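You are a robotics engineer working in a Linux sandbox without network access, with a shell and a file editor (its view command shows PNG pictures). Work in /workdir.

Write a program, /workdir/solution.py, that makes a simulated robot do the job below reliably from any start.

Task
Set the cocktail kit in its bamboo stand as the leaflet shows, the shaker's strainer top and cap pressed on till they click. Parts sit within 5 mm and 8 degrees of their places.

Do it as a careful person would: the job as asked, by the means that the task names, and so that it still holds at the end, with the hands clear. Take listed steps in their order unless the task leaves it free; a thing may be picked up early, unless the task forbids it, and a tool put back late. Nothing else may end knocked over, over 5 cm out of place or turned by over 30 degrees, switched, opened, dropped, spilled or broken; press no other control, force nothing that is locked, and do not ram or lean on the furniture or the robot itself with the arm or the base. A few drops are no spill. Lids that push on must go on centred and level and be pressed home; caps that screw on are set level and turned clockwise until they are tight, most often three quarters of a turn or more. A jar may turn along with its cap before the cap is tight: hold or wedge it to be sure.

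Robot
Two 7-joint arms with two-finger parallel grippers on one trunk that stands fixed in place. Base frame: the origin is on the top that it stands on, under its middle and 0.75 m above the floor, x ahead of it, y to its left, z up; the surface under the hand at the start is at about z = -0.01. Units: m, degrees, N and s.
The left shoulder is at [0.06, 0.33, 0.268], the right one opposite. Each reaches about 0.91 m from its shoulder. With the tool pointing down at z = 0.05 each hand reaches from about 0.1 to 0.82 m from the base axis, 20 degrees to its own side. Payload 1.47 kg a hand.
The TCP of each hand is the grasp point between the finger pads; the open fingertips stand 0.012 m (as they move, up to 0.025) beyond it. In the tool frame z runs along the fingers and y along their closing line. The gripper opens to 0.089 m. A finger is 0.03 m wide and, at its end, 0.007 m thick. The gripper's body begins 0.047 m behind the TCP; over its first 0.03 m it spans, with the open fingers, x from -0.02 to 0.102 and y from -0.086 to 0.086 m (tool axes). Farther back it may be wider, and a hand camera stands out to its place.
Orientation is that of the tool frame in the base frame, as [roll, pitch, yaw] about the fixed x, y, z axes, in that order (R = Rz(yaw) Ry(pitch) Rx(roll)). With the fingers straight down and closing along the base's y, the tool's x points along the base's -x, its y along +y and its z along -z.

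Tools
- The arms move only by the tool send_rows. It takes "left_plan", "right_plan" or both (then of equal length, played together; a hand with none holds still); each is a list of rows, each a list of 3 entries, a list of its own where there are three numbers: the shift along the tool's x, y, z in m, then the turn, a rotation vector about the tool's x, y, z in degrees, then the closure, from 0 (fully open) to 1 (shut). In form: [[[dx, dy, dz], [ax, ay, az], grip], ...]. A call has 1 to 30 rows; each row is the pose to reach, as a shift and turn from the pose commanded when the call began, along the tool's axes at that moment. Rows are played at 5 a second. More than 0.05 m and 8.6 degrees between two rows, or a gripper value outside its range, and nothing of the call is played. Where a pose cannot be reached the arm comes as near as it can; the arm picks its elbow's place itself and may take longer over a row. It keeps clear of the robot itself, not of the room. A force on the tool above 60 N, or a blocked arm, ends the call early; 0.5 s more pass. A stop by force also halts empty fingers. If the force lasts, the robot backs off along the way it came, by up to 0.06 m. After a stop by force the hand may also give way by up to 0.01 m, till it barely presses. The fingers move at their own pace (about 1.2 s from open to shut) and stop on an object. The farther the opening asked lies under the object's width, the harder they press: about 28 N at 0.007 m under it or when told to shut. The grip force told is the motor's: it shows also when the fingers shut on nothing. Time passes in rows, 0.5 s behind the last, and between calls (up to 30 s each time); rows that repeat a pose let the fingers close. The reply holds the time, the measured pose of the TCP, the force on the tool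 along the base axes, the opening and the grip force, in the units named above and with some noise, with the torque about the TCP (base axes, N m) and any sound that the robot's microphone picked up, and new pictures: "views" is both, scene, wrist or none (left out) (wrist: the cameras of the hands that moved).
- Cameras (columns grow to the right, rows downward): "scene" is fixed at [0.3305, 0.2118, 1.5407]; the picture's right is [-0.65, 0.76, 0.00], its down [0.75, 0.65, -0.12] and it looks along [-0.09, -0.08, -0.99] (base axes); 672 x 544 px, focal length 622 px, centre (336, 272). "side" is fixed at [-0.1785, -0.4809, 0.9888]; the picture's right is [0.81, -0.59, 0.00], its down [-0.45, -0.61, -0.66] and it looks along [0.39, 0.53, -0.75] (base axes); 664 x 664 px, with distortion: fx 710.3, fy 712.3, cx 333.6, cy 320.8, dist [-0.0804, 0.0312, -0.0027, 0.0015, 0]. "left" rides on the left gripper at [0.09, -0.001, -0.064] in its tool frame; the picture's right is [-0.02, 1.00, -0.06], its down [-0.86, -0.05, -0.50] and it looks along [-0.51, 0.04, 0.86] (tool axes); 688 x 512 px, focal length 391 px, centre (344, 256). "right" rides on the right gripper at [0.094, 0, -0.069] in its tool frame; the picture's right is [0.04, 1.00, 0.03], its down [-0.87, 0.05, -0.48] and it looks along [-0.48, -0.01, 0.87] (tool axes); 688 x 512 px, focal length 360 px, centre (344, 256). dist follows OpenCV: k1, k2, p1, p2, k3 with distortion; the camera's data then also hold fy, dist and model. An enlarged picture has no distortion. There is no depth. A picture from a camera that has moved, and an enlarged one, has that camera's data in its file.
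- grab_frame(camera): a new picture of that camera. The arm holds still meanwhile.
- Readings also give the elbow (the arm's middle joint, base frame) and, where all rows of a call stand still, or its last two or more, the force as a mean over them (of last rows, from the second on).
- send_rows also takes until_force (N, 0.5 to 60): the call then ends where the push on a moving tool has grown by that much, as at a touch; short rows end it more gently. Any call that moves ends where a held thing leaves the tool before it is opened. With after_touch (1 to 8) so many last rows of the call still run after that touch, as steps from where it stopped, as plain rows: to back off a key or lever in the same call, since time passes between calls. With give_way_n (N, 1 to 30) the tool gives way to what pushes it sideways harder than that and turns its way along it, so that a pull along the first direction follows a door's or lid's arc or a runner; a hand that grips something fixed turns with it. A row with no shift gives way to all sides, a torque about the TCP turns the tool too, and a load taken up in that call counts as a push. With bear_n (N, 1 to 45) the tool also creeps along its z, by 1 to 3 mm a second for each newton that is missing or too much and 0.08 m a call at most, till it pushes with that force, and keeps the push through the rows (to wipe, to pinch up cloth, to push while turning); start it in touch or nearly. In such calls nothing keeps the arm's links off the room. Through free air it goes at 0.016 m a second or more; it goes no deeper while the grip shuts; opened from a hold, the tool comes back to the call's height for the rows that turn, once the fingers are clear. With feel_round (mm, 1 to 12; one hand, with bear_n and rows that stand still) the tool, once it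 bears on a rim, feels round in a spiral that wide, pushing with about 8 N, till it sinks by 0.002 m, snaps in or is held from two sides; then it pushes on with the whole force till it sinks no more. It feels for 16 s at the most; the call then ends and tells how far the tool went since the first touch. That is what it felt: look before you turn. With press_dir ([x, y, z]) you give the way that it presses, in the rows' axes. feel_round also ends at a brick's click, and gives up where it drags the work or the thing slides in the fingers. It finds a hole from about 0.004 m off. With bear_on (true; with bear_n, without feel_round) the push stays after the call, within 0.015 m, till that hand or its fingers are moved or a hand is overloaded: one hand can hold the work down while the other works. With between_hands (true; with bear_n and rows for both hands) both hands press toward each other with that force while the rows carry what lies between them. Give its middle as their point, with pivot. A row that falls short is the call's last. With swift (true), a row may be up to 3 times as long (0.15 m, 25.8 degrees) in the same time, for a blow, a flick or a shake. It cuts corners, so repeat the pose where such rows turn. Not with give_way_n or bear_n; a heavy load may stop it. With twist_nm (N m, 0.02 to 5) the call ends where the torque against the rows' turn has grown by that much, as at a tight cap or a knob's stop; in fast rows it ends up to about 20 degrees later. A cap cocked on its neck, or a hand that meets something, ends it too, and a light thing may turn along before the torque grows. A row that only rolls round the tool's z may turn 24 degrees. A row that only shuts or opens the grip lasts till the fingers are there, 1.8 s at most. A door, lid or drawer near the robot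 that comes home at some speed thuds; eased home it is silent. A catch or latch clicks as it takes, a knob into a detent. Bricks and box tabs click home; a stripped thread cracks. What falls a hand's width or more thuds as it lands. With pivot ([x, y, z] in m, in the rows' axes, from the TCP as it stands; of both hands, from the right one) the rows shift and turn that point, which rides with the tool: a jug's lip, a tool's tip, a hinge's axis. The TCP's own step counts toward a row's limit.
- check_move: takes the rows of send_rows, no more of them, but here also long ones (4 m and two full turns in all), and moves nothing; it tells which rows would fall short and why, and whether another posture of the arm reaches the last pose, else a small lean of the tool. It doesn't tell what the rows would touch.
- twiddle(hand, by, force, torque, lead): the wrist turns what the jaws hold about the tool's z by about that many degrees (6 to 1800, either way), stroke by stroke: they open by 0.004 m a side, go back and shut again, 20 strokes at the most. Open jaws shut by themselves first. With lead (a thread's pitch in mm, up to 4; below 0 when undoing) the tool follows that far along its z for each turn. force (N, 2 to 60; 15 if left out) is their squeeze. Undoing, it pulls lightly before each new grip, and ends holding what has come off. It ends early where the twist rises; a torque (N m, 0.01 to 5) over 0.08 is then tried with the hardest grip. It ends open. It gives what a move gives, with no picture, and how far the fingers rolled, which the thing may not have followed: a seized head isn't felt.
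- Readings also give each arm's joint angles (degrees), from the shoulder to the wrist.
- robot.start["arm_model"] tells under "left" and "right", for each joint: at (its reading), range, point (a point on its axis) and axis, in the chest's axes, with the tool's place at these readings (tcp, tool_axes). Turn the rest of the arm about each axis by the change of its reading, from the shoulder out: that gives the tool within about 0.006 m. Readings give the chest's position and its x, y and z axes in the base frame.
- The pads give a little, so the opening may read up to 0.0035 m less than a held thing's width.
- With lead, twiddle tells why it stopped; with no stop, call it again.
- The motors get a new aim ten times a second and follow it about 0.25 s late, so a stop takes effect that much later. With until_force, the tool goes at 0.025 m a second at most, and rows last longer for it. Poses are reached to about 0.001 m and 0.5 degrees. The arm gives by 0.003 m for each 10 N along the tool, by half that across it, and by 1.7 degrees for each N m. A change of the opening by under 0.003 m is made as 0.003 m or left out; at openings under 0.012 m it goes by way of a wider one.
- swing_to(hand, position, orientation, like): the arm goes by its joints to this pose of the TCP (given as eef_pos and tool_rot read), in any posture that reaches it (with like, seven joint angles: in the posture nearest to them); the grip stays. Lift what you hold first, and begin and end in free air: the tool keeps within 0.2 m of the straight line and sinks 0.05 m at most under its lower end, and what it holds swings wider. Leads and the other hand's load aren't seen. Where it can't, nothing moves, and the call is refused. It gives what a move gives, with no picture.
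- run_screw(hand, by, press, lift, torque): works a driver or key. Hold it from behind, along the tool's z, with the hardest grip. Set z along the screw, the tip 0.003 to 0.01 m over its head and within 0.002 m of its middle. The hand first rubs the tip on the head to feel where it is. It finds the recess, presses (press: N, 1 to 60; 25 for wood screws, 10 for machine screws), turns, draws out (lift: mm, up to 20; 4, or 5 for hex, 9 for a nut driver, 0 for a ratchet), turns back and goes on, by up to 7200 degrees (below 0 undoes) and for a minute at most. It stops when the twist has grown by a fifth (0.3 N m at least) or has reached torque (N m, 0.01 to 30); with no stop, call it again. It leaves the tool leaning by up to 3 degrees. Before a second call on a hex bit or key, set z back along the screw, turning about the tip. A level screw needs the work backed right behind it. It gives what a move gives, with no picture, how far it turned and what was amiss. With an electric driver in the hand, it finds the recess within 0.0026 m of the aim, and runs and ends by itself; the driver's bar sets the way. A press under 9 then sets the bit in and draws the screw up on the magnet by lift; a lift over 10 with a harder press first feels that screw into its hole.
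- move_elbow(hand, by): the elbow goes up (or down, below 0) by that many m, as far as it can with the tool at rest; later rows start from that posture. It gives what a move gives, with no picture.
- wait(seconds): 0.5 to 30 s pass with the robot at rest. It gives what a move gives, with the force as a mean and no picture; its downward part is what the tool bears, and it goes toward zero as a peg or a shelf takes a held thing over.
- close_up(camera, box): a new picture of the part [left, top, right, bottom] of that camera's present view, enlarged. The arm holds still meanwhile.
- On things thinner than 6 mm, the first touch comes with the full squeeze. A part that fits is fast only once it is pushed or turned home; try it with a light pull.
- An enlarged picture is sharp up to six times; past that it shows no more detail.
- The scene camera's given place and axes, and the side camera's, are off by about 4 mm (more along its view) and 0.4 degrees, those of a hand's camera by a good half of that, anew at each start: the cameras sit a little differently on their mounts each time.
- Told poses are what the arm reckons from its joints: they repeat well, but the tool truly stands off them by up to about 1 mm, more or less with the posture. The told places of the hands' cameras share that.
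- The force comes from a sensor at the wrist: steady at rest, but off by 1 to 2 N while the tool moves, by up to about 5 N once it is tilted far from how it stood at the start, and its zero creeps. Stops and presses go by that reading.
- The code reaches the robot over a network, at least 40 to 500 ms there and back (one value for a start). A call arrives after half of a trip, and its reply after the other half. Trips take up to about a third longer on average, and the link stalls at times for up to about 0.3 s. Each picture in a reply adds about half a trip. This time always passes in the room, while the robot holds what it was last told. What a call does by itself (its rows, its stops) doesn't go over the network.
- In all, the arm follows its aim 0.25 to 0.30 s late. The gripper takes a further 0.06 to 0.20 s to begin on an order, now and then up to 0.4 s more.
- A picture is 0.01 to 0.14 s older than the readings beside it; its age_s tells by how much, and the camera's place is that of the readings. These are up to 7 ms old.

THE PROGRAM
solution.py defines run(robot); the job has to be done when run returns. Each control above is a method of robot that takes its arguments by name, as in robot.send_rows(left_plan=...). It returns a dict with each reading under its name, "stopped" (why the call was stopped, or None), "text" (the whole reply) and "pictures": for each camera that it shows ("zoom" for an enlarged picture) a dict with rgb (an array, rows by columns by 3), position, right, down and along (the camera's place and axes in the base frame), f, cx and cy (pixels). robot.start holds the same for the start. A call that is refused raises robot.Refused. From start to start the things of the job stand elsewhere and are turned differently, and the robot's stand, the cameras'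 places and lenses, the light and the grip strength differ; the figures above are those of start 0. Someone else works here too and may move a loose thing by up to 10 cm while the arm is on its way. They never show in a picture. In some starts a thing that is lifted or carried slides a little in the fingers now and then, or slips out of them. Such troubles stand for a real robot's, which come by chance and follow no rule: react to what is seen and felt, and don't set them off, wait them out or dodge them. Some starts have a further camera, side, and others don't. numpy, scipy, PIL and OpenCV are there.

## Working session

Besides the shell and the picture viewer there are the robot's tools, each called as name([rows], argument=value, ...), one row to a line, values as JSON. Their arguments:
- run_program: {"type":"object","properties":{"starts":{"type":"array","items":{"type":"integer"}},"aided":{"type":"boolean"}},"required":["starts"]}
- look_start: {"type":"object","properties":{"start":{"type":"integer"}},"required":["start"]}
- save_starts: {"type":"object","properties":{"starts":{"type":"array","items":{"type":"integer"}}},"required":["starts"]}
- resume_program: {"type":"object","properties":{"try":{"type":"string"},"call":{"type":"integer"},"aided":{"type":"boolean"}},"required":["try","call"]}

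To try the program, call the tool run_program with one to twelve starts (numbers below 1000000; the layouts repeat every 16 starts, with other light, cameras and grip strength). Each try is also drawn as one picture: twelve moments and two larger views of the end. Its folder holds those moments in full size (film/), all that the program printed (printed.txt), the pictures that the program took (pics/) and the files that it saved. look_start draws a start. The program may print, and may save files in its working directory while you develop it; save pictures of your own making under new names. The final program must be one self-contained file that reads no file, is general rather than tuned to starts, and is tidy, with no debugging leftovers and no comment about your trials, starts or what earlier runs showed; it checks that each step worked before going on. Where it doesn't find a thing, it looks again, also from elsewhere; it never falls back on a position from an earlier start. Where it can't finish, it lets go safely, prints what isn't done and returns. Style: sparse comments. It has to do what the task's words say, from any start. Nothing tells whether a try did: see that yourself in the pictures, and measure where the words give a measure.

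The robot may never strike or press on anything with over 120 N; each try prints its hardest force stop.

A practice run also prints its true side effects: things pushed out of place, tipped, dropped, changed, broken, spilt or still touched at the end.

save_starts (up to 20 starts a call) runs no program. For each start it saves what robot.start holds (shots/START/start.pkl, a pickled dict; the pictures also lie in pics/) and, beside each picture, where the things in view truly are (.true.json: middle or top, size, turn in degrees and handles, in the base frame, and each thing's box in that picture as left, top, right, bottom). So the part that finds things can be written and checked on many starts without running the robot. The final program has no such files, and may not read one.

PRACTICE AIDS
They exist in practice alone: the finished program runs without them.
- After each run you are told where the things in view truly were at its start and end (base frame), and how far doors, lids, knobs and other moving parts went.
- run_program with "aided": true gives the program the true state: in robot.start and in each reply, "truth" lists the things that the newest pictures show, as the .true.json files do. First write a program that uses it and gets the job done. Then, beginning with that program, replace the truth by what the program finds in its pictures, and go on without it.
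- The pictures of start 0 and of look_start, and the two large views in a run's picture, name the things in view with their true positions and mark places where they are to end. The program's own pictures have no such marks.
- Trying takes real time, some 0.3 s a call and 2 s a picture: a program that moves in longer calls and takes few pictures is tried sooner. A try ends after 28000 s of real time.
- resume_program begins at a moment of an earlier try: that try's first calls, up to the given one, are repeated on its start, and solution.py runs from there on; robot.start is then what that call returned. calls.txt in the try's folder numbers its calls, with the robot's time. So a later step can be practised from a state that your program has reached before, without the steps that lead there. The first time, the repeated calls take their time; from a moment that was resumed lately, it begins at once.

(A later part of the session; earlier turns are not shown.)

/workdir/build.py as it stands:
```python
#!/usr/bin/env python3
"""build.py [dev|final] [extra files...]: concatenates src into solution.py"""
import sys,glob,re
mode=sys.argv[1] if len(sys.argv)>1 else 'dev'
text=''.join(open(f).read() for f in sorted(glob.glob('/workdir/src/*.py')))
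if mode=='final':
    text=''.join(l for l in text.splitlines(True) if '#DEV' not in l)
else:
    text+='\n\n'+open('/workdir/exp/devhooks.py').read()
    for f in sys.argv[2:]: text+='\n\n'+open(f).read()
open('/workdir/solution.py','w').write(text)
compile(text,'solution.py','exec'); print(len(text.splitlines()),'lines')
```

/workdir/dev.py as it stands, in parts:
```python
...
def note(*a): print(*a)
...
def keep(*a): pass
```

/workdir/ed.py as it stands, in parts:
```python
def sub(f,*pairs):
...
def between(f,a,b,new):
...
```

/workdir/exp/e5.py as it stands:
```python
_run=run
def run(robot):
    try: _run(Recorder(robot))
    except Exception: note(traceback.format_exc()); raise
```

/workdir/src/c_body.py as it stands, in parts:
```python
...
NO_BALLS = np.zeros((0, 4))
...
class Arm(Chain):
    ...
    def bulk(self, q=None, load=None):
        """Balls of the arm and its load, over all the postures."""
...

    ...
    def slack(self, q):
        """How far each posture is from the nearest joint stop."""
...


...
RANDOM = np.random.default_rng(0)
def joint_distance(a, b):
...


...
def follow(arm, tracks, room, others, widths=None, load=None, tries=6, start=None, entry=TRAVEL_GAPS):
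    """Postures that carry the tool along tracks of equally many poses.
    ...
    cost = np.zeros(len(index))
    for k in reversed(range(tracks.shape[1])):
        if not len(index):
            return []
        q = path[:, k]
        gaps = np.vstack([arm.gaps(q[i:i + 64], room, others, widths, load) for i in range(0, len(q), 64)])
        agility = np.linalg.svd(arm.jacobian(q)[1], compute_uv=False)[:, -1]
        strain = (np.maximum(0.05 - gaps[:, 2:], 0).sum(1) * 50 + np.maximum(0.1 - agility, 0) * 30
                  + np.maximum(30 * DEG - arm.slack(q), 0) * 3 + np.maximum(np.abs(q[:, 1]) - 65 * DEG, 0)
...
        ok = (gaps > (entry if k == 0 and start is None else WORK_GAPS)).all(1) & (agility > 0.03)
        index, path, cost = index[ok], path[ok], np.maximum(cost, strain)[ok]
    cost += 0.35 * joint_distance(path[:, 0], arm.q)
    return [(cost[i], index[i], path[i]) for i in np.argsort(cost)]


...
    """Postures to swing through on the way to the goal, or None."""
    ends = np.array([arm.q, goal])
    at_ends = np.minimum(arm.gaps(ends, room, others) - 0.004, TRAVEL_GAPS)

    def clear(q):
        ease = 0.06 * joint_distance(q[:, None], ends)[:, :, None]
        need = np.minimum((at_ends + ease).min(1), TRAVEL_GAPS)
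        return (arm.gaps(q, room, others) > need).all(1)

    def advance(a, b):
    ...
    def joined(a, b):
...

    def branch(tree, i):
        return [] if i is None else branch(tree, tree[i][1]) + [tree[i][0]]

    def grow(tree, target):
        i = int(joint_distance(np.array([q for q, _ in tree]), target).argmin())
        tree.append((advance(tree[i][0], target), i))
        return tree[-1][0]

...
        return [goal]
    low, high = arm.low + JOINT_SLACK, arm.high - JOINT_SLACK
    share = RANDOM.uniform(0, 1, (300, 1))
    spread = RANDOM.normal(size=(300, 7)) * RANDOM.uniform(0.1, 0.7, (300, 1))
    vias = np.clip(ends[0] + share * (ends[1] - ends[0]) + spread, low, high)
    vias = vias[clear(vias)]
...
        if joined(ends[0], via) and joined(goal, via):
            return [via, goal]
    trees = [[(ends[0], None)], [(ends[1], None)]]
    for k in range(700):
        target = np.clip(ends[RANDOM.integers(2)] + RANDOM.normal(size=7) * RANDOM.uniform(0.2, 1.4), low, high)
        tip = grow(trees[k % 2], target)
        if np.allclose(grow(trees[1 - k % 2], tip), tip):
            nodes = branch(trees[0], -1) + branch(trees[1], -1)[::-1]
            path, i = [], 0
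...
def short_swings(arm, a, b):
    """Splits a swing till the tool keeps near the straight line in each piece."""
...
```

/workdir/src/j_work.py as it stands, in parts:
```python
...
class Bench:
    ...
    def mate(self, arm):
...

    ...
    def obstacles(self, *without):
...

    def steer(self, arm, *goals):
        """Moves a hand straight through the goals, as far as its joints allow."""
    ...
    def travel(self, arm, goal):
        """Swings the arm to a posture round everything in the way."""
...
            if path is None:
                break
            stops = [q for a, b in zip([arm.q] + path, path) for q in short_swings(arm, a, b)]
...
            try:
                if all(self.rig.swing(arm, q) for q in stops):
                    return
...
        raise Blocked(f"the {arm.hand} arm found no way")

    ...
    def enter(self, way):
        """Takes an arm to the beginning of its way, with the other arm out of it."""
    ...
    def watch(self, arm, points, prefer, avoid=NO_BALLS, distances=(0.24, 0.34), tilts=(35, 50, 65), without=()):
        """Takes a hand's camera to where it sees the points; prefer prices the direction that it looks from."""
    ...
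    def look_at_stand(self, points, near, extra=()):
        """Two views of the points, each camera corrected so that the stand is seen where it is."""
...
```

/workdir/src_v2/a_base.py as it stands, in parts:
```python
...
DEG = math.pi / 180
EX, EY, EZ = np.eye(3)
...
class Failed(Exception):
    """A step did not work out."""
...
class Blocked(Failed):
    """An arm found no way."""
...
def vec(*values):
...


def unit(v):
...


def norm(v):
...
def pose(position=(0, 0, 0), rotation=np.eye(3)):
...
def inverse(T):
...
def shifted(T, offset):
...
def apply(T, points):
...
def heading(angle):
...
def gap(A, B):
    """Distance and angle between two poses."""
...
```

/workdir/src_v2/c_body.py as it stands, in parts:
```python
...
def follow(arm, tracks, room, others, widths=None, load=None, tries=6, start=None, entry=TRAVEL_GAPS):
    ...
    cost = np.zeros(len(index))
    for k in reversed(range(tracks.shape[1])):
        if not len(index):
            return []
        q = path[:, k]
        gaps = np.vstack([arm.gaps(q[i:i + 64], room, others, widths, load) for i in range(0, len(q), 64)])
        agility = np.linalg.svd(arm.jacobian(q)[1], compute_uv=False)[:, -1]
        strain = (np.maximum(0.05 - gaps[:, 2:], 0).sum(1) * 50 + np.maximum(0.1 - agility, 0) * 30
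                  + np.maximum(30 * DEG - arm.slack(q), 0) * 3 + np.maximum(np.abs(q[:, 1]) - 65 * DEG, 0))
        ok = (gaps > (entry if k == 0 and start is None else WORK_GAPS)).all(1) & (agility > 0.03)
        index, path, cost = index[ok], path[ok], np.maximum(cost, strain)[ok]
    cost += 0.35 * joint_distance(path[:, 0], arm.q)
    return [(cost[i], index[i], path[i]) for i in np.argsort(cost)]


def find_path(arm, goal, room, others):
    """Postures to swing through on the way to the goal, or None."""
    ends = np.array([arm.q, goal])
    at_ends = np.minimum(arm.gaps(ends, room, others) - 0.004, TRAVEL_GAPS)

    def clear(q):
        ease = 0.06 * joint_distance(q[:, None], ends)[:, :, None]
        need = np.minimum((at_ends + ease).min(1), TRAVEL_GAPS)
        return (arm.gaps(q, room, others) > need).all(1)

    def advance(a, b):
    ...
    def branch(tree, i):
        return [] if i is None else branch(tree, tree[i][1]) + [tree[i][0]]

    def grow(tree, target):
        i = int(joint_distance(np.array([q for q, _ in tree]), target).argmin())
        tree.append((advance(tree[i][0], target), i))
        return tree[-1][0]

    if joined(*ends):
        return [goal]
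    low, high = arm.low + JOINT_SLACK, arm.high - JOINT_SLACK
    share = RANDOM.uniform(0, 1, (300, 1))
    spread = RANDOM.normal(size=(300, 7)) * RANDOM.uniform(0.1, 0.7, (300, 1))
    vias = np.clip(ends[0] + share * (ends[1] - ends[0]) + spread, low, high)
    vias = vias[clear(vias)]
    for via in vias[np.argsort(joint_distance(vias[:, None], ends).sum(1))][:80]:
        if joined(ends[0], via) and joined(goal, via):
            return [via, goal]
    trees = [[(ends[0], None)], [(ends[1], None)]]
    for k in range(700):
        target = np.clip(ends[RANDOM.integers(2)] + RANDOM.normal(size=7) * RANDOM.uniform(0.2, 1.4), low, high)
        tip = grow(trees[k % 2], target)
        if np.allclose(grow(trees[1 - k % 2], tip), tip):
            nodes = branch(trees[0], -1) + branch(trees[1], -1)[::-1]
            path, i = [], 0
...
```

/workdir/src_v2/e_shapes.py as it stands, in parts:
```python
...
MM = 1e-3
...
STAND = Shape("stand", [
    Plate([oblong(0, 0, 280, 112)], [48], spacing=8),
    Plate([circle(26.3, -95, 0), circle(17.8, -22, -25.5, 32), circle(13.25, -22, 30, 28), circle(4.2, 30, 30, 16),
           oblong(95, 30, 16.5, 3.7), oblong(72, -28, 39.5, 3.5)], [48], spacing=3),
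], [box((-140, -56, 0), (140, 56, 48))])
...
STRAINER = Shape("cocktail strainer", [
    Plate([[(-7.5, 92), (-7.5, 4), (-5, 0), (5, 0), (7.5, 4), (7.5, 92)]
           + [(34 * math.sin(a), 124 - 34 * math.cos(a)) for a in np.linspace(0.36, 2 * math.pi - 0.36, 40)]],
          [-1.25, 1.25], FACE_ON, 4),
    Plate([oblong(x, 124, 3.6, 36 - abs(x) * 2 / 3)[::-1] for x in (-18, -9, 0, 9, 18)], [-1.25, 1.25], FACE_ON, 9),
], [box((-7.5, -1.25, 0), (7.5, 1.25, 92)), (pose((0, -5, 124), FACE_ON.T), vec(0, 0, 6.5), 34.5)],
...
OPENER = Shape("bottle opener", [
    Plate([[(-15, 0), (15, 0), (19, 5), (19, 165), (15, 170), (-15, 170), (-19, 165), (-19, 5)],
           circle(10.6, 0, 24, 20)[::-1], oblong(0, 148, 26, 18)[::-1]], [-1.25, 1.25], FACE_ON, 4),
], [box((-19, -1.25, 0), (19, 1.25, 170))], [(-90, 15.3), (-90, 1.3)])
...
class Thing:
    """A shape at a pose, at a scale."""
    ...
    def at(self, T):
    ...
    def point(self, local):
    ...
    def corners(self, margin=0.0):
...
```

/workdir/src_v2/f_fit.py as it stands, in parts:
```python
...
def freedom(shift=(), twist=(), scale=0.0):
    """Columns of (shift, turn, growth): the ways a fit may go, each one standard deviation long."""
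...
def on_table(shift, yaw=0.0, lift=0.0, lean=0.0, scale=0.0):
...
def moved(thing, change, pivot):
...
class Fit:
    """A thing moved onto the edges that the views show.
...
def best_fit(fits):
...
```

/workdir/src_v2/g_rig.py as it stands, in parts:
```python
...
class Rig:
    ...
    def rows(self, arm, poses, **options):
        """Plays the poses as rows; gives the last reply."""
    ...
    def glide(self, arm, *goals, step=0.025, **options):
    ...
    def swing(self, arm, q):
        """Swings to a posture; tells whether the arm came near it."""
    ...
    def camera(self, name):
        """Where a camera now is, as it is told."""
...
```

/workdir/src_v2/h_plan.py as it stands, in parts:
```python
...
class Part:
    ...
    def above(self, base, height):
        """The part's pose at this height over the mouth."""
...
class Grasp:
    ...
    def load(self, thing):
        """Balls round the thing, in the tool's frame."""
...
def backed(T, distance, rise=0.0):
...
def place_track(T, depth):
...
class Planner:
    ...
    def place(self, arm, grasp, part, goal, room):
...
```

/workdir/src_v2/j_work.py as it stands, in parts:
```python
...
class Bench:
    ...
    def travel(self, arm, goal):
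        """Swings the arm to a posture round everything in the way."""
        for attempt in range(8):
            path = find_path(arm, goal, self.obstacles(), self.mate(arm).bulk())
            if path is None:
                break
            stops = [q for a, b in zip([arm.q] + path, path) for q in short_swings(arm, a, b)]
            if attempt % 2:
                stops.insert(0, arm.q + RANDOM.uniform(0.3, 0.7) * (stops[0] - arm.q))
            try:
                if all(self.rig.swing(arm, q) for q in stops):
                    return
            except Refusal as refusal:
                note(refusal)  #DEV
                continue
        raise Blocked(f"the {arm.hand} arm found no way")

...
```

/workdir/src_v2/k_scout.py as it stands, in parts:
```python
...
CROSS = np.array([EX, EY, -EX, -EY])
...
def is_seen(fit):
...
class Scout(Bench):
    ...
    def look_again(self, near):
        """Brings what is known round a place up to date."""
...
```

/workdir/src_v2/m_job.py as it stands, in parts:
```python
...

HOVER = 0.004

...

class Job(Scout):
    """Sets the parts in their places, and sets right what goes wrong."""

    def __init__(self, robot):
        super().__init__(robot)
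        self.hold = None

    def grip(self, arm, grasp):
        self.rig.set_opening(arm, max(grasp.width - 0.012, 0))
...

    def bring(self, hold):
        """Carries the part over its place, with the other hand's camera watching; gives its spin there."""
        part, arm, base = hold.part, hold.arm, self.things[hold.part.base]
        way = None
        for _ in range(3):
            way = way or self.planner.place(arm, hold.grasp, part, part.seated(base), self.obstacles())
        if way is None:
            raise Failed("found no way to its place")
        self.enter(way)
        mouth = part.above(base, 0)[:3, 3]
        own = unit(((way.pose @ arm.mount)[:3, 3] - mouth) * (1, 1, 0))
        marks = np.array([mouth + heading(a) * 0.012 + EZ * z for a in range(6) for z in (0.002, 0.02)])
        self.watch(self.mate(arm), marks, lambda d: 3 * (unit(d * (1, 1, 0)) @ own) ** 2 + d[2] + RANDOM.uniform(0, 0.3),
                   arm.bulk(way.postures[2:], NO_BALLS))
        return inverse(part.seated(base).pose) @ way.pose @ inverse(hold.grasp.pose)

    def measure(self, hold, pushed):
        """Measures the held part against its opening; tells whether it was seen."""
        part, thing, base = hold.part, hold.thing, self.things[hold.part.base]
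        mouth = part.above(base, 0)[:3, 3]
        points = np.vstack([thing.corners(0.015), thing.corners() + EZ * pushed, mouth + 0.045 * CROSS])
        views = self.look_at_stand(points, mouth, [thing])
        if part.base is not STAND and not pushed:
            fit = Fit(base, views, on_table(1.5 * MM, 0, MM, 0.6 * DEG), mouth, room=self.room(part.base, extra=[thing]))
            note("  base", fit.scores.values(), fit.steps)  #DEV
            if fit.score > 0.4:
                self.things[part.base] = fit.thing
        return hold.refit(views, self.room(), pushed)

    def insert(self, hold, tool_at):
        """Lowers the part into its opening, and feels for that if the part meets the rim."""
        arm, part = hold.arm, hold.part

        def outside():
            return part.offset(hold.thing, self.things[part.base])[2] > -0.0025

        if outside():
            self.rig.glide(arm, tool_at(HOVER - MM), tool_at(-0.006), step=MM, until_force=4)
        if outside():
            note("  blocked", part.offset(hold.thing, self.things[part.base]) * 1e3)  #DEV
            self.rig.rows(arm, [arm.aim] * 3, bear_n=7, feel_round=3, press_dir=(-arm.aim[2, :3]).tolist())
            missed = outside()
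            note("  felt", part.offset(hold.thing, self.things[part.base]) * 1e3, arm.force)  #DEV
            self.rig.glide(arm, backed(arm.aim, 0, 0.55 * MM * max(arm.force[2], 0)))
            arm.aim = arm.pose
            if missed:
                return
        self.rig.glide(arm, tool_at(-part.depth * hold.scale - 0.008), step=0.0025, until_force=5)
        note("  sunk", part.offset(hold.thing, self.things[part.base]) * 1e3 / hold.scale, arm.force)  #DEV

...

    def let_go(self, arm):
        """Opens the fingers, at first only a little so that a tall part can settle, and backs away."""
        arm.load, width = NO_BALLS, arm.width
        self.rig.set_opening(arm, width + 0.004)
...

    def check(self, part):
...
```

View /workdir/v/a.png

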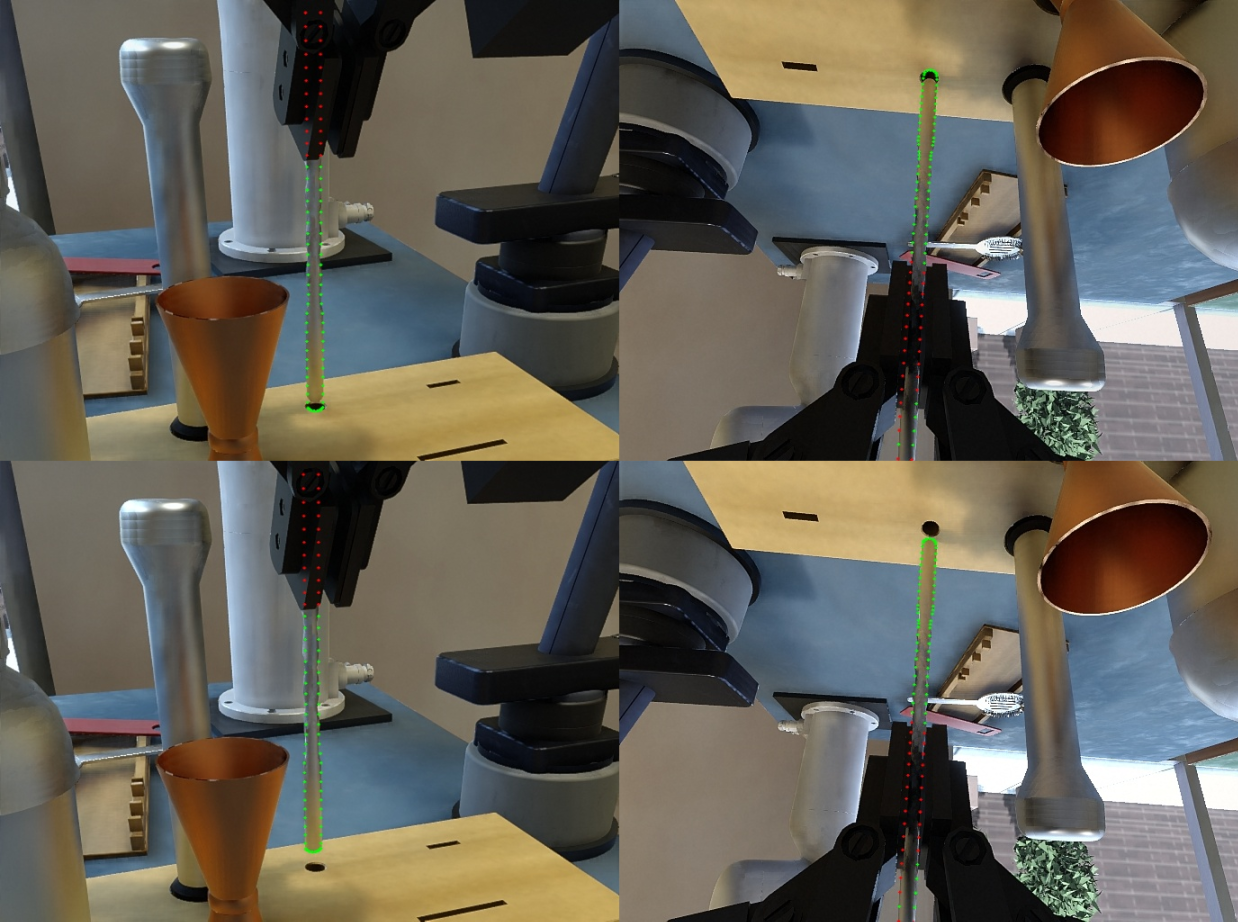

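```bash
cd /workdir && cat ed.py && cat > /tmp/e1.py <<'E'
from ed import *
sub('src/c_body.py',
('''                  + np.maximum(30 * DEG - arm.slack(q), 0) * 3 + np.maximum(np.abs(q[:, 1]) - 65 * DEG, 0))
''','''                  + np.maximum(30 * DEG - arm.slack(q), 0) * 3 + np.maximum(np.abs(q[:, 1]) - 65 * DEG, 0)
                  + 1.2 * (q[:, 5] < 0))
'''),
('''def find_path(arm, goal, room, others):
    """Postures to swing through on the way to the goal, or None."""
''','''def find_path(arm, goal, room, others, detour=False):
    """Postures to swing through on the way to the goal, or None."""
'''),
('''    if joined(*ends):
        return [goal]
''','''    if not detour and joined(*ends):
        return [goal]
'''),
('''    for via in vias[np.argsort(joint_distance(vias[:, None], ends).sum(1))][:80]:
''','''    lengths = joint_distance(vias[:, None], ends).sum(1) + detour * RANDOM.uniform(0, 5, len(vias))
    for via in vias[np.argsort(lengths)][:80]:
'''))
between('src/j_work.py','        for attempt in range(8):\n','        raise Blocked(f"the {arm.hand} arm found no way")','''        refusals = 0
        for _ in range(14):
            path = find_path(arm, goal, self.obstacles(), self.mate(arm).bulk(), detour=refusals > 1)
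            if path is None:
                break
            stops = [q for a, b in zip([arm.q] + path, path) for q in short_swings(arm, a, b)]
            if refusals % 2:
                stops.insert(0, (arm.q + stops[0]) / 2)
            try:
                if all(self.rig.swing(arm, q) for q in stops):
                    return
            except Refusal:
                note("refused")  #DEV
                refusals += 1
''')
E
./py /tmp/e1.py; sed -n 45,70p src/j_work.py
```

```text
def sub(f,*pairs):
    s=open(f).read()
    for a,b in pairs:
        assert s.count(a)==1,(f,a,s.count(a)); s=s.replace(a,b)
    open(f,'w').write(s)
def between(f,a,b,new):
    s=open(f).read(); i=s.index(a); j=s.index(b,i) if b else len(s); open(f,'w').write(s[:i]+new+s[j:])
            self.rig.rows(arm, poses)

    def travel(self, arm, goal):
        """Swings the arm to a posture round everything in the way."""
        refusals = 0
        for _ in range(14):
            path = find_path(arm, goal, self.obstacles(), self.mate(arm).bulk(), detour=refusals > 1)
            if path is None:
                break
            stops = [q for a, b in zip([arm.q] + path, path) for q in short_swings(arm, a, b)]
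            if refusals % 2:
                stops.insert(0, (arm.q + stops[0]) / 2)
            try:
                if all(self.rig.swing(arm, q) for q in stops):
                    return
            except Refusal:
                note("refused")  #DEV
                refusals += 1
        raise Blocked(f"the {arm.hand} arm found no way")

    def park(self, arm):
        for posture in self.planner.parks[arm.hand]:
            try:
                return self.travel(arm, posture)
            except Blocked:
                continue
```

```bash
cd /workdir && cat > /tmp/e2.py <<'E'
from ed import *
f='src/m_job.py'
between(f,'HOVER = 0.004','class Job(Scout):','''HOVER = 0.008


class Hold:
    """A part in a hand."""

    def __init__(self, part, scale, arm, grasp):
        self.part, self.scale, self.arm, self.grasp = part, scale, arm, grasp
        self.depth = part.depth * scale
        self.pads = apply(inverse(grasp.pose), grasp.point)
        self.way, self.spin, self.kept = None, None, []
        arm.load = grasp.load(self.thing)

    @property
    def thing(self):
        return Thing(self.part.shape, self.arm.pose @ inverse(self.grasp.pose), self.scale)

    def keep_views(self, views):
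        """Keeps views of the part for the next fits, in which they ride with the hand."""
        self.kept = [(view, inverse(self.arm.pose) @ view.pose) for view in views]

    def refit(self, views, room, pushed=0.0):
        """Finds how the part now sits in the fingers; it may have been pushed that far up through them."""
        for view, relative in self.kept:
            view.pose = self.arm.pose @ relative
        views = views + [view for view, _ in self.kept]
        thing, pivot = self.thing, apply(self.arm.pose, self.pads)
        (x, y, z), axis = self.arm.pose[:3, :3].T, thing.pose[:3, 2]
        twists = [y * 2 * DEG, np.cross(y, axis) * 1.2 * DEG] + [axis * 2 * DEG] * (thing.shape in (STRAINER, OPENER))
        ways = freedom([x * 0.002, z * 0.002, y * MM], twists)

        def slid(slide, swivel):
            guess = moved(thing.at(shifted(thing.pose, axis * slide)), vec(0, 0, 0, *(y * swivel), 0), pivot)
            return Fit(guess, views, ways, pivot, room=room)

        steady = Fit(thing, views, 0.35 * ways, pivot, room=room)
        steady.bonus = 0.04
        fit = best_fit([steady] + [slid(0.006 * k, 0) for k in range(-2, 2 + round(pushed / 0.006))])
        if not is_seen(fit):
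            fit = best_fit([fit] + [slid(0.009 * k, a * DEG) for k in (-2, -1, 0) for a in range(-42, 43, 7)])
        fit = Fit(fit.thing, views, 0.5 * ways, pivot, 1, room)
        note("  in hand", fit.scores.values(), apply(inverse(thing.pose), fit.thing.point(self.grasp.point / self.scale)) * 1e3 - self.grasp.point * 1e3, gap(thing.pose, fit.thing.pose)[1] / DEG)  #DEV
        keep(self.part.name, views, fit.thing)  #DEV
        if fit.score < 0.4:
            return False
        self.grasp.pose = inverse(fit.thing.pose) @ self.arm.pose
        self.arm.load = self.grasp.load(thing)
        return True


''')
between(f,'    def bring(self, hold):','    def measure(self, hold, pushed):','''    def bring(self, hold):
        """Carries the part over its place, with the other hand's camera watching."""
        seated, way = hold.part.seated(self.things[hold.part.base]), None
        for _ in range(3):
            way = way or self.planner.place(hold.arm, hold.grasp, hold.part, seated, self.obstacles())
        if way is None:
            raise Failed("found no way to its place")
        hold.way, hold.spin = way, inverse(seated.pose) @ way.pose @ inverse(hold.grasp.pose)
        hold.keep_views([])
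        self.enter(way)
        self.watch_mouth(hold, way.pose @ hold.arm.mount)

    def watch_mouth(self, hold, camera):
        """Has the free hand look at the part's opening, across the given camera's line of sight."""
        mouth = hold.part.above(self.things[hold.part.base], 0)[:3, 3]
        side = unit((camera[:3, 3] - mouth) * (1, 1, 0))
        marks = np.array([mouth + heading(a) * 0.012 + EZ * z for a in range(6) for z in (0.002, 0.02)])
        self.watch(self.mate(hold.arm), marks,
                   lambda d: 3 * (unit(d * (1, 1, 0)) @ side) ** 2 + d[2] + RANDOM.uniform(0, 0.3),
                   hold.arm.bulk(hold.way.postures[2:], NO_BALLS))

    def offset(self, hold):
        return hold.part.offset(hold.thing, self.things[hold.part.base])

    def tool_at(self, hold, height):
        """The tool's pose when the part's foot is at this height over its opening."""
        return hold.part.above(self.things[hold.part.base], height) @ hold.spin @ hold.grasp.pose

''')
between(f,'    def insert(self, hold, tool_at):','    def let_go(self, arm):','''    def sink(self, hold):
        self.rig.glide(hold.arm, self.tool_at(hold, -hold.depth - 0.008), step=0.0025, until_force=5)
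        note("  sunk", self.offset(hold) * 1e3 / hold.scale, hold.arm.force)  #DEV

    def insert(self, hold):
        """Lowers the part into its opening, and feels for that if the part meets the rim."""
        arm = hold.arm
        hold.keep_views([])
        entry = [self.tool_at(hold, height) for height in (HOVER - MM, -0.006)]
        if self.offset(hold)[2] < -0.006 or not self.rig.glide(arm, *entry, step=MM, until_force=4)["stopped"]:
            self.sink(hold)
        height = self.offset(hold)[2]
        if height > -0.55 * hold.depth:
            note("  blocked", self.offset(hold) * 1e3)  #DEV
            self.rig.rows(arm, [arm.aim] * 3, bear_n=7, feel_round=3, press_dir=(-arm.aim[2, :3]).tolist())
            found = self.offset(hold)[2] < height - 0.002
            note("  felt", self.offset(hold) * 1e3, arm.force)  #DEV
            self.rig.glide(arm, backed(arm.aim, 0, 0.55 * MM * max(arm.force[2], 0)))
            arm.aim = arm.pose
            if found:
                self.sink(hold)

    def hover(self, hold):
        height = self.offset(hold)[2]
        heights = (max(height - 0.02, HOVER + 0.004), HOVER + 0.004, HOVER + MM, HOVER)
        self.rig.glide(hold.arm, backed(hold.arm.aim, 0, max(HOVER - height, 0)),
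                       *(self.tool_at(hold, each) for each in heights), step=0.015)

    def lower(self, hold):
        """Looks and moves by turns till the part is seen deep in its opening; tells whether it is."""
        arm, mate, planned, pushed = hold.arm, self.mate(hold.arm), hold.grasp.pose, 0.0
        for _ in range(12):
            if not self.measure(hold, pushed):
                return False
            *aside, height = self.offset(hold)
            lean = gap(arm.pose, self.tool_at(hold, height))[1]
            note("  at", vec(*aside, height) * 1e3, lean / DEG)  #DEV
            if height < -0.55 * hold.depth:
                return True
            if np.dot(gap(planned, hold.grasp.pose), (1, 0.06)) > 0.007:
                planned, track = hold.grasp.pose, place_track(self.tool_at(hold, -hold.depth), hold.depth)[1:]
                if not follow(arm, [track], self.obstacles(), mate.bulk(), hold.grasp.widths, start=arm.q):
                    return False
            if height < -0.0025 or not pushed and height < HOVER + 0.006 and norm(aside) < 0.002 and lean < 2 * DEG:
                self.insert(hold)
                pushed = hold.depth + 0.008
                continue
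            self.hover(hold)
            if pushed:
                hold.keep_views([view for view in self.look_at_mouth(hold) if view.camera == mate.hand])
                self.watch_mouth(hold, self.rig.camera(mate.hand))
            pushed = 0.0
        return False

    def seat(self, hold):
        for _ in range(3):
            try:
                self.bring(hold)
                if self.lower(hold):
                    break
                self.lift_out(hold)
            except Shifted:
                self.lift_out(hold)
                self.look_again(self.things[STAND].middle)
        else:
            raise Failed("it did not go in")
        self.things[hold.part.shape] = hold.thing
        self.let_go(hold.arm)
        self.check(hold.part)

    def lift_out(self, hold):
        self.steer(hold.arm, backed(hold.arm.aim, 0, np.clip(0.06 - self.offset(hold)[2], 0, 0.1)))

''')
between(f,'    def measure(self, hold, pushed):','        if part.base is not STAND and not pushed:','''    def look_at_mouth(self, hold, pushed=0.0):
        thing, mouth = hold.thing, self.mouth(hold.part)
        points = np.vstack([thing.corners(0.015), thing.corners() + EZ * pushed, mouth + 0.045 * CROSS])
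        return self.look_at_stand(points, mouth, [thing])

    def measure(self, hold, pushed):
        """Measures the held part against its opening; tells whether it was seen."""
        part, views = hold.part, self.look_at_mouth(hold, pushed)
''')
sub(f,('''            fit = Fit(base, views, on_table(1.5 * MM, 0, MM, 0.6 * DEG), mouth, room=self.room(part.base, extra=[thing]))
''','''            fit = Fit(self.things[part.base], views, on_table(1.5 * MM, 0, MM, 0.6 * DEG), self.mouth(part),
                      room=self.room(part.base, extra=[hold.thing]))
'''),
('''        mouth = hold.part.above(self.things[hold.part.base], 0)[:3, 3]
''','''        mouth = self.mouth(hold.part)
'''),
('''    def offset(self, hold):
''','''    def mouth(self, part):
        return part.above(self.things[part.base], 0)[:3, 3]

    def offset(self, hold):
'''))
E
./py /tmp/e2.py && python3 build.py dev exp/e5.py
cat > sumr.sh <<'E'
#!/bin/bash
# brief digest of runs: sumr.sh 015
for d in runs/$1_*; do echo "== $d"; grep -E "TROUBLE|blocked|felt|handover|lost|Traceback|Error|thud" $d/notes.txt | cut -c1-170; echo "refused $(grep -c refused $d/notes.txt)"; awk '/in hand/{s=$0; gsub(/[][]/," ",s); n=split(s,a," "); if (a[n]>3.5|| a[n-1]^2+a[n-2]^2+a[n-3]^2>9) print}' $d/notes.txt; done
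E
chmod +x sumr.sh
```

```text
2275 lines
```

run_program(starts=[104,105,106,107,108,109])

```text
start 104: the program ran to its end; ended at 950 s after 603 calls; force stops 0; side effects: none; picture: runs/015_start104/film.png
truly, at the start (base frame, m): bamboo stand middle [0.139, -0.142, 0.015], turned -175.0 degrees; shaker tin middle [0.395, -0.211, 0.042], turned -178.0 degrees; copper jigger middle [0.255, 0.047, 0.034], turned 173.0 degrees; muddler middle [0.366, -0.345, 0.014], turned -73.0 degrees; bar spoon middle [0.392, -0.389, 0.008], turned -73.0 degrees; cocktail strainer middle [0.397, -0.454, 0.011], turned -82.0 degrees; flat bottle opener middle [0.443, -0.536, 0.007], turned -87.0 degrees; strainer top middle [0.108, 0.088, 0.017], turned 159.0 degrees; shaker cap middle [0.25, 0.264, 0.004], turned -47.0 degrees; tool rest middle [0.405, -0.436, 0.003], turned -73.0 degrees; leaflet middle [0.51, 0.12, 0.135], turned -85.0 degrees
truly, at the end (base frame, m): bamboo stand middle [0.139, -0.142, 0.015], turned -175.0 degrees; shaker tin middle [0.229, -0.135, 0.059], turned -119.0 degrees; copper jigger middle [0.158, -0.115, 0.066], turned 157.0 degrees; muddler middle [0.162, -0.169, 0.087], turned -145.0 degrees; bar spoon middle [0.113, -0.169, 0.101], turned -175.0 degrees; cocktail strainer middle [0.052, -0.173, 0.076], turned -170.0 degrees; flat bottle opener middle [0.068, -0.124, 0.082], turned -175.0 degrees; strainer top middle [0.229, -0.135, 0.125], turned 147.0 degrees; shaker cap middle [0.229, -0.135, 0.148], turned 32.0 degrees
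The strainer top: it slipped out of the fingers.
The strainer top: it is not where it was.
The bar spoon: it is not seen in its place.
The bar spoon: the right arm found no way.
The bar spoon: no hand can get at it.
The kit is set.

start 105: the program ran to its end; ended at 616 s after 386 calls; force stops 0; side effects: none; picture: runs/015_start105/film.png
truly, at the start (base frame, m): bamboo stand middle [0.255, -0.062, 0.02], turned 23.0 degrees; shaker tin middle [0.305, 0.364, 0.047], turned -83.0 degrees; copper jigger middle [0.507, 0.268, 0.039], turned -133.0 degrees; muddler middle [0.354, -0.218, 0.019], turned -84.0 degrees; bar spoon middle [0.369, -0.273, 0.012], turned -75.0 degrees; cocktail strainer middle [0.378, -0.325, 0.016], turned -84.0 degrees; flat bottle opener middle [0.38, -0.417, 0.011], turned -79.0 degrees; strainer top middle [0.267, 0.081, 0.022], turned -104.0 degrees; shaker cap middle [0.09, 0.229, 0.008], turned -134.0 degrees; tool rest middle [0.377, -0.317, 0.007], turned -84.0 degrees; leaflet middle [0.634, 0.233, 0.124], turned -93.0 degrees
truly, at the end (base frame, m): bamboo stand middle [0.255, -0.062, 0.02], turned 23.0 degrees; shaker tin middle [0.171, -0.099, 0.065], turned 164.0 degrees; copper jigger middle [0.245, -0.094, 0.072], turned 159.0 degrees; muddler middle [0.225, -0.044, 0.094], turned -172.0 degrees; bar spoon middle [0.272, -0.027, 0.109], turned 23.0 degrees; cocktail strainer middle [0.331, -0.004, 0.083], turned 23.0 degrees; flat bottle opener middle [0.331, -0.06, 0.089], turned 23.0 degrees; strainer top middle [0.171, -0.099, 0.133], turned -126.0 degrees; shaker cap middle [0.171, -0.099, 0.157], turned -39.0 degrees
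The shaker tin: it is not where it was.
The bar spoon: it slipped out of the fingers.
The kit is set.

start 106: the program ran to its end; ended at 532 s after 327 calls; force stops 0; side effects: none; picture: runs/015_start106/film.png
truly, at the start (base frame, m): bamboo stand middle [0.332, 0.056, 0.015], turned 13.0 degrees; shaker tin middle [0.274, 0.397, 0.043], turned -85.0 degrees; copper jigger middle [0.389, 0.354, 0.035], turned 102.0 degrees; muddler middle [0.262, -0.084, 0.014], turned -109.0 degrees; bar spoon middle [0.258, -0.138, 0.007], turned -109.0 degrees; cocktail strainer middle [0.235, -0.194, 0.011], turned -111.0 degrees; flat bottle opener middle [0.216, -0.285, 0.006], turned -120.0 degrees; strainer top middle [0.207, 0.249, 0.017], turned 165.0 degrees; shaker cap middle [0.163, 0.143, 0.003], turned 115.0 degrees; leaflet middle [0.531, 0.441, 0.128], turned -79.0 degrees; tool rest middle [0.24, -0.186, 0.002], turned -109.0 degrees
truly, at the end (base frame, m): bamboo stand middle [0.332, 0.057, 0.015], turned 13.0 degrees; shaker tin middle [0.24, 0.033, 0.061], turned -137.0 degrees; copper jigger middle [0.317, 0.027, 0.069], turned 115.0 degrees; muddler middle [0.304, 0.08, 0.091], turned 155.0 degrees; bar spoon middle [0.352, 0.092, 0.106], turned 14.0 degrees; cocktail strainer middle [0.419, 0.102, 0.08], turned 13.0 degrees; flat bottle opener middle [0.408, 0.048, 0.086], turned 13.0 degrees; strainer top middle [0.24, 0.033, 0.131], turned 137.0 degrees; shaker cap middle [0.24, 0.033, 0.155], turned 84.0 degrees
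The kit is set.

start 107: the program ran to its end; ended at 1268 s after 949 calls; force stops 0; side effects: none; picture: runs/015_start107/film.png
truly, at the start (base frame, m): bamboo stand middle [0.336, 0.034, 0.02], turned 96.0 degrees; shaker tin middle [0.289, 0.289, 0.049], turned 99.0 degrees; copper jigger middle [0.094, 0.182, 0.041], turned -65.0 degrees; muddler middle [0.22, -0.193, 0.019], turned -86.0 degrees; bar spoon middle [0.237, -0.246, 0.012], turned -86.0 degrees; cocktail strainer middle [0.239, -0.328, 0.016], turned -96.0 degrees; flat bottle opener middle [0.254, -0.409, 0.011], turned -72.0 degrees; strainer top middle [0.12, 0.018, 0.022], turned -101.0 degrees; shaker cap middle [0.28, 0.367, 0.007], turned -123.0 degrees; tool rest middle [0.241, -0.3, 0.007], turned -86.0 degrees; leaflet middle [0.582, 0.274, 0.132], turned -87.0 degrees
truly, at the end (base frame, m): bamboo stand middle [0.336, 0.034, 0.02], turned 96.0 degrees; shaker tin middle [0.345, -0.064, 0.068], turned 18.0 degrees; copper jigger middle [0.417, 0.079, 0.039], turned -115.0 degrees; muddler middle [0.307, 0.008, 0.099], turned 171.0 degrees; bar spoon middle [0.301, 0.062, 0.115], turned 96.0 degrees; cocktail strainer middle [0.302, 0.129, 0.088], turned 96.0 degrees; flat bottle opener middle [0.355, 0.111, 0.094], turned 96.0 degrees; strainer top middle [0.345, -0.064, 0.141], turned -27.0 degrees; shaker cap middle [0.345, -0.064, 0.166], turned -151.0 degrees
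The shaker tin: it is not where it was.
The shaker cap: the left arm found no way.
The jigger: it slipped out of the fingers.
The jigger: it was not found.
The jigger: it was not found.
The jigger: it was not found.
The jigger: it was not found.
The jigger: it was not found.
The jigger: it was not found.
The jigger: it was not found.
The jigger: it was not found.
The jigger: it was not found.
The jigger: it was not found.
The jigger: it was not found.
Not done: jigger

start 108: the program ran to its end; ended at 678 s after 419 calls; force stops 0; side effects: none; picture: runs/015_start108/film.png
truly, at the start (base frame, m): bamboo stand middle [0.336, 0.29, 0.015], turned 99.0 degrees; shaker tin middle [0.3, 0.522, 0.043], turned -94.0 degrees; copper jigger middle [0.214, 0.233, 0.035], turned -67.0 degrees; muddler middle [0.267, -0.023, 0.015], turned -100.0 degrees; bar spoon middle [0.27, -0.074, 0.008], turned -100.0 degrees; cocktail strainer middle [0.261, -0.145, 0.012], turned -108.0 degrees; flat bottle opener middle [0.233, -0.214, 0.007], turned -93.0 degrees; strainer top middle [0.093, 0.155, 0.017], turned -8.0 degrees; shaker cap middle [0.147, 0.24, 0.004], turned 19.0 degrees; leaflet middle [0.574, 0.487, 0.123], turned -89.0 degrees; tool rest middle [0.262, -0.122, 0.003], turned -100.0 degrees
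truly, at the end (base frame, m): bamboo stand middle [0.336, 0.29, 0.015], turned 99.0 degrees; shaker tin middle [0.351, 0.201, 0.06], turned 117.0 degrees; copper jigger middle [0.364, 0.273, 0.067], turned 32.0 degrees; muddler middle [0.312, 0.265, 0.088], turned -52.0 degrees; bar spoon middle [0.307, 0.315, 0.103], turned 99.0 degrees; cocktail strainer middle [0.299, 0.377, 0.078], turned 99.0 degrees; flat bottle opener middle [0.353, 0.363, 0.083], turned 98.0 degrees; strainer top middle [0.351, 0.201, 0.127], turned -44.0 degrees; shaker cap middle [0.351, 0.201, 0.15], turned 27.0 degrees
The shaker cap: the fingers met something.
The shaker cap: the fingers met something.
The kit is set.

start 109: the program ran to its end; ended at 678 s after 382 calls; force stops 0; side effects: none; picture: runs/015_start109/film.png
truly, at the start (base frame, m): bamboo stand middle [0.245, -0.075, 0.02], turned -40.0 degrees; shaker tin middle [0.252, 0.289, 0.049], turned 69.0 degrees; copper jigger middle [0.375, 0.121, 0.04], turned 12.0 degrees; muddler middle [0.343, -0.284, 0.019], turned -90.0 degrees; bar spoon middle [0.359, -0.343, 0.012], turned -79.0 degrees; cocktail strainer middle [0.345, -0.418, 0.016], turned -74.0 degrees; flat bottle opener middle [0.348, -0.488, 0.011], turned -79.0 degrees; strainer top middle [0.4, 0.201, 0.022], turned 57.0 degrees; shaker cap middle [0.125, 0.21, 0.008], turned -12.0 degrees; leaflet middle [0.621, 0.112, 0.121], turned -88.0 degrees; tool rest middle [0.355, -0.389, 0.007], turned -90.0 degrees
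truly, at the end (base frame, m): bamboo stand middle [0.245, -0.075, 0.02], turned -40.0 degrees; shaker tin middle [0.17, -0.014, 0.067], turned -38.0 degrees; copper jigger middle [0.211, -0.081, 0.075], turned 18.0 degrees; muddler middle [0.247, -0.038, 0.097], turned 148.0 degrees; bar spoon middle [0.288, -0.07, 0.113], turned -40.0 degrees; cocktail strainer middle [0.334, -0.118, 0.086], turned -38.0 degrees; flat bottle opener middle [0.282, -0.143, 0.092], turned 140.0 degrees; strainer top middle [0.17, -0.014, 0.138], turned 17.0 degrees; shaker cap middle [0.17, -0.014, 0.162], turned -1.0 degrees
The kit is set.
```

```bash
cd /workdir; ./sumr.sh 015 | grep -v "it was not found"
```

```text
== runs/015_start104
[85 142] TROUBLE strainer top it slipped out of the fingers
[111 184] TROUBLE strainer top it is not where it was
[249 381]   blocked [-0.44 -0.18  0.01]
[250 399]   felt [ -1.49   1.   -14.2 ] [-2.6  1.1  9.6]
[343 534] TROUBLE bar spoon it is not seen in its place
[397 608] TROUBLE bar spoon the right arm found no way
[419 639] TROUBLE bar spoon no hand can get at it
[449 687] handover 3.653
[489 758]   blocked [ 0.18 -0.43  1.25]
[490 766]   felt [ -1.54   3.47 -34.73] [-0.1  0.2  0.7]
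[499 773] handover 2.223
[539 853]   blocked [-0.2   1.09  0.28]
[540 873]   felt [ -0.51   2.05 -35.2 ] [1.8 3.4 6.8]
refused 14
[485 751]   in hand [0.65 0.59] [-2.73  0.55  0.26] 3.757
== runs/015_start105
[54 93] TROUBLE shaker tin it is not where it was
[243 398] TROUBLE bar spoon it slipped out of the fingers
refused 0
[150 245]   in hand [0.69 0.76] [-3.38  0.19 -2.51] 0.8614
== runs/015_start106
refused 2
== runs/015_start107
[52 86] TROUBLE shaker tin it is not where it was
[173 251] TROUBLE shaker cap the left arm found no way
[250 370] TROUBLE jigger it slipped out of the fingers
refused 0
[601 834]   in hand [0.86 0.53] [ 0.35  1.95 -0.66] 4.572
[630 880]   in hand [0.86 0.79] [-0.21  4.15 -3.58] 1.096
== runs/015_start108
[120 192] TROUBLE shaker cap the fingers met something
[153 253] TROUBLE shaker cap the fingers met something
refused 2
== runs/015_start109
[211 360] handover 3.589
[259 449] handover 1.728
[292 514]   blocked [-0.2   0.32  1.44]
[293 527]   felt [  1.88   1.72 -37.39] [-0.6 -0.3  0.4]
[302 536] handover 1.541
refused 3
[239 415]   in hand [0.76 0.57] [ 2.07  1.91 -8.29] 0.7218
[243 425]   in hand [0.72 0.65] [ 0.1  -0.42  6.03] 0.3016
[276 482]   in hand [0.83 0.82] [-0.27  2.51 -1.94] 1.482
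[288 506]   in hand [0.74 0.74] [ 0.81 -1.05  2.79] 1.802
```

```bash
cd /workdir && cat > nt.sh <<'E'
#!/bin/bash
# nt.sh run from to
awk -v a=$2 -v b=$3 '{n=substr($1,2)+0; if(n>=a&&n<=b) print}' runs/$1/notes.txt | cut -c1-${4:-190}
E
chmod +x nt.sh; ./nt.sh 015_start107 160 310 | grep -v anchor; ls runs/015_start107/ | grep again
```

```text
[173 251] TROUBLE shaker cap the left arm found no way
[177 259]     ! send_rows stopped in row 12 (left hand): the force on the tool changed by as much as was asked; the commanded pose now l 
[200 292] found ['shaker cap 0.79+0.04 [306. 245.   6.] [0. 1.]', 'shaker cap 0.72+0.00 [306. 245.   5.] [ 0. -1.]']
[200 292] direct 2.091
[200 292] take shaker cap right h19 w40.1 a0+ pad(0,16) None
[204 302]   before grasp right 0.7065 1 [ 0.1  -0.12  0.08]
[206 304]   before grasp right 0.7473 1 [0.22 0.11 0.82]
[208 308]   width 0.0403 0.04009
[214 316]   base [0.73 0.78] [ 0.37 -0.01 -0.87 -0.73  0.4 ]
[214 316]   in hand [0.68 0.81] [ 0.21 -0.34  0.48] 0.9692
[214 316]   at [ 0.74  0.1  81.75] 1.355
[217 319]   base [0.74 0.79] [ 0.06 -0.25 -0.33  0.26  0.25]
[217 319]   in hand [0.69 0.81] [-0.02  0.22  0.13] 0.2002
[217 319]   at [0.28 0.09 8.8 ] 0.297
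[219 325]     ! send_rows stopped in row 6 (right hand): the force on the tool changed by as much as was asked; the commanded pose now l 
[219 325]   sunk [  0.68  -0.3  -12.68] [-0.2 -0.2  0.1]
[221 325]   in hand [0.64 0.76] [-0.61 -0.09 -0.01] 0.4396
[221 325]   at [  0.24  -0.37 -13.21] 0.5956
[226 330]   check [0.77 0.74] [  0.12  -0.25 -12.76] 1.598 
[236 346]     ! send_rows  heard: snap
[236 346]   pressed [ 1.25 -0.1  -2.73] [ 3.6 -2.4 22.8]
[237 347]     ! send_rows stopped in row 4 (right hand): the held thing left the tool; the commanded pose is now the measured one 
[238 349] direct 0.6537
[238 349] take jigger right h92 w43.5 a0+ pad(0,17) None
[244 360]   before grasp right 0.7717 1 [ 1.38 -0.16  0.2 ]
[246 362]   before grasp right 0.742 1 [ 0.4  -0.53 -0.31]
[248 366]   width 0.0423 0.04352
[250 370]     ! swing_to stopped (right hand): the held thing left the tool; the commanded pose is now the measured one 
[250 370] TROUBLE jigger it slipped out of the fingers
[271 400] found ['jigger 0.54+0.04 [ 269. -206.   40.] [0. 1.]', 'jigger 0.41+0.00 [ 229. -231.   13.] [-1.  0.]']
[293 426] found ['jigger 0.40+0.00 [134. 347.  12.] [-1.  0.]', 'jigger 0.37+0.00 [133. 317.  13.] [-1.  0.]']
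k071_003_again.jpg
k200_018_again.jpg
k271_027_again.jpg
```

View /workdir/runs/015_start107/film.png

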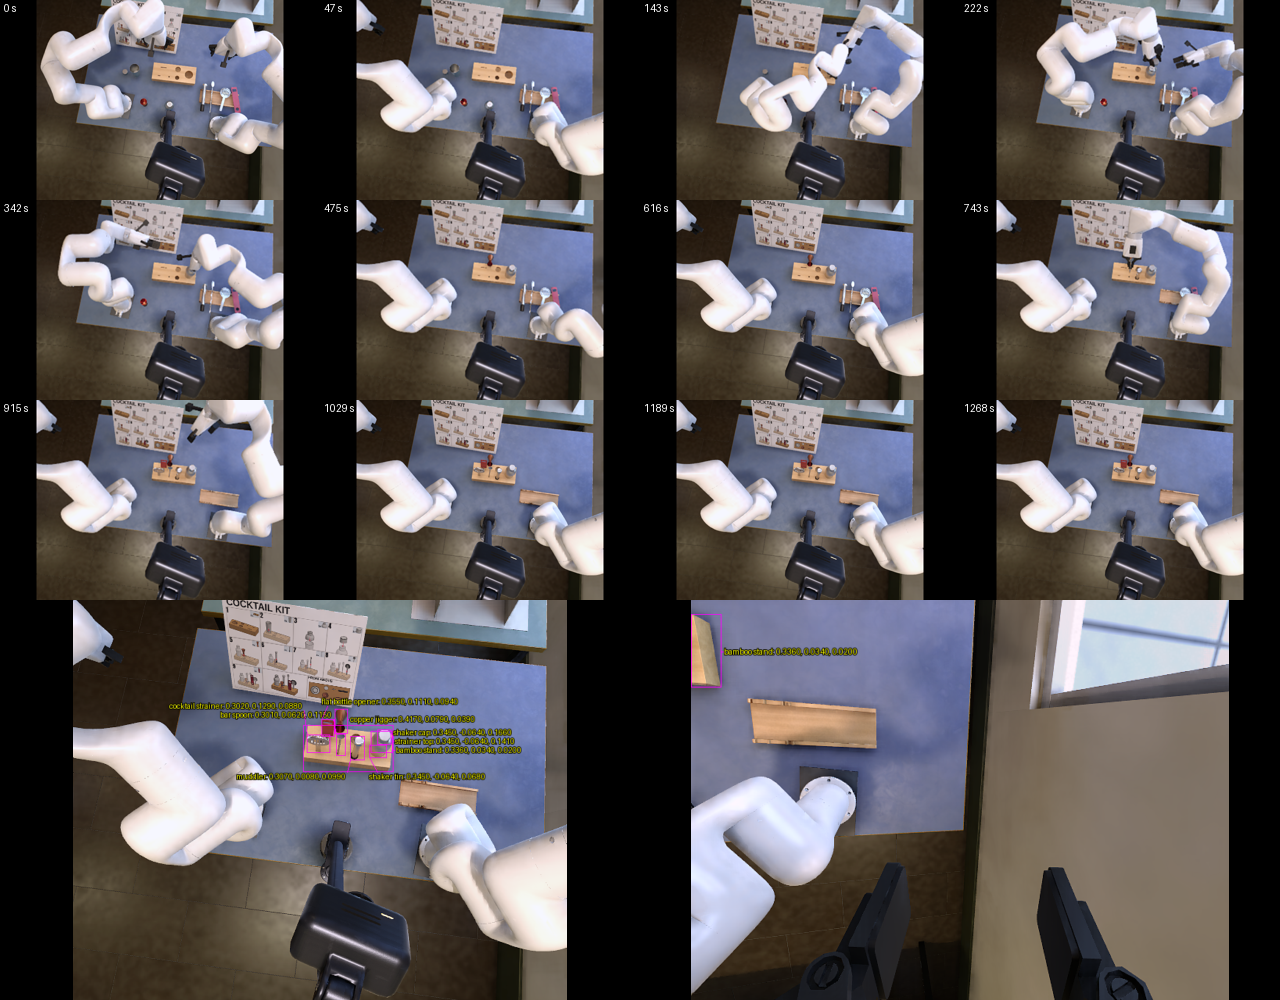

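```bash
cd /workdir && python3 - <<'E'
import cv2,numpy as np
im=cv2.imread('runs/015_start107/k271_027_again.jpg'); print(im.shape)
w=688; n=4
t=[im[:512,i*w:(i+1)*w] for i in range(n)]
cv2.imwrite('v/a.png',np.vstack([np.hstack(t[:2]),np.hstack(t[2:4])]))
E
```

```text
(664, 4088, 3)
```

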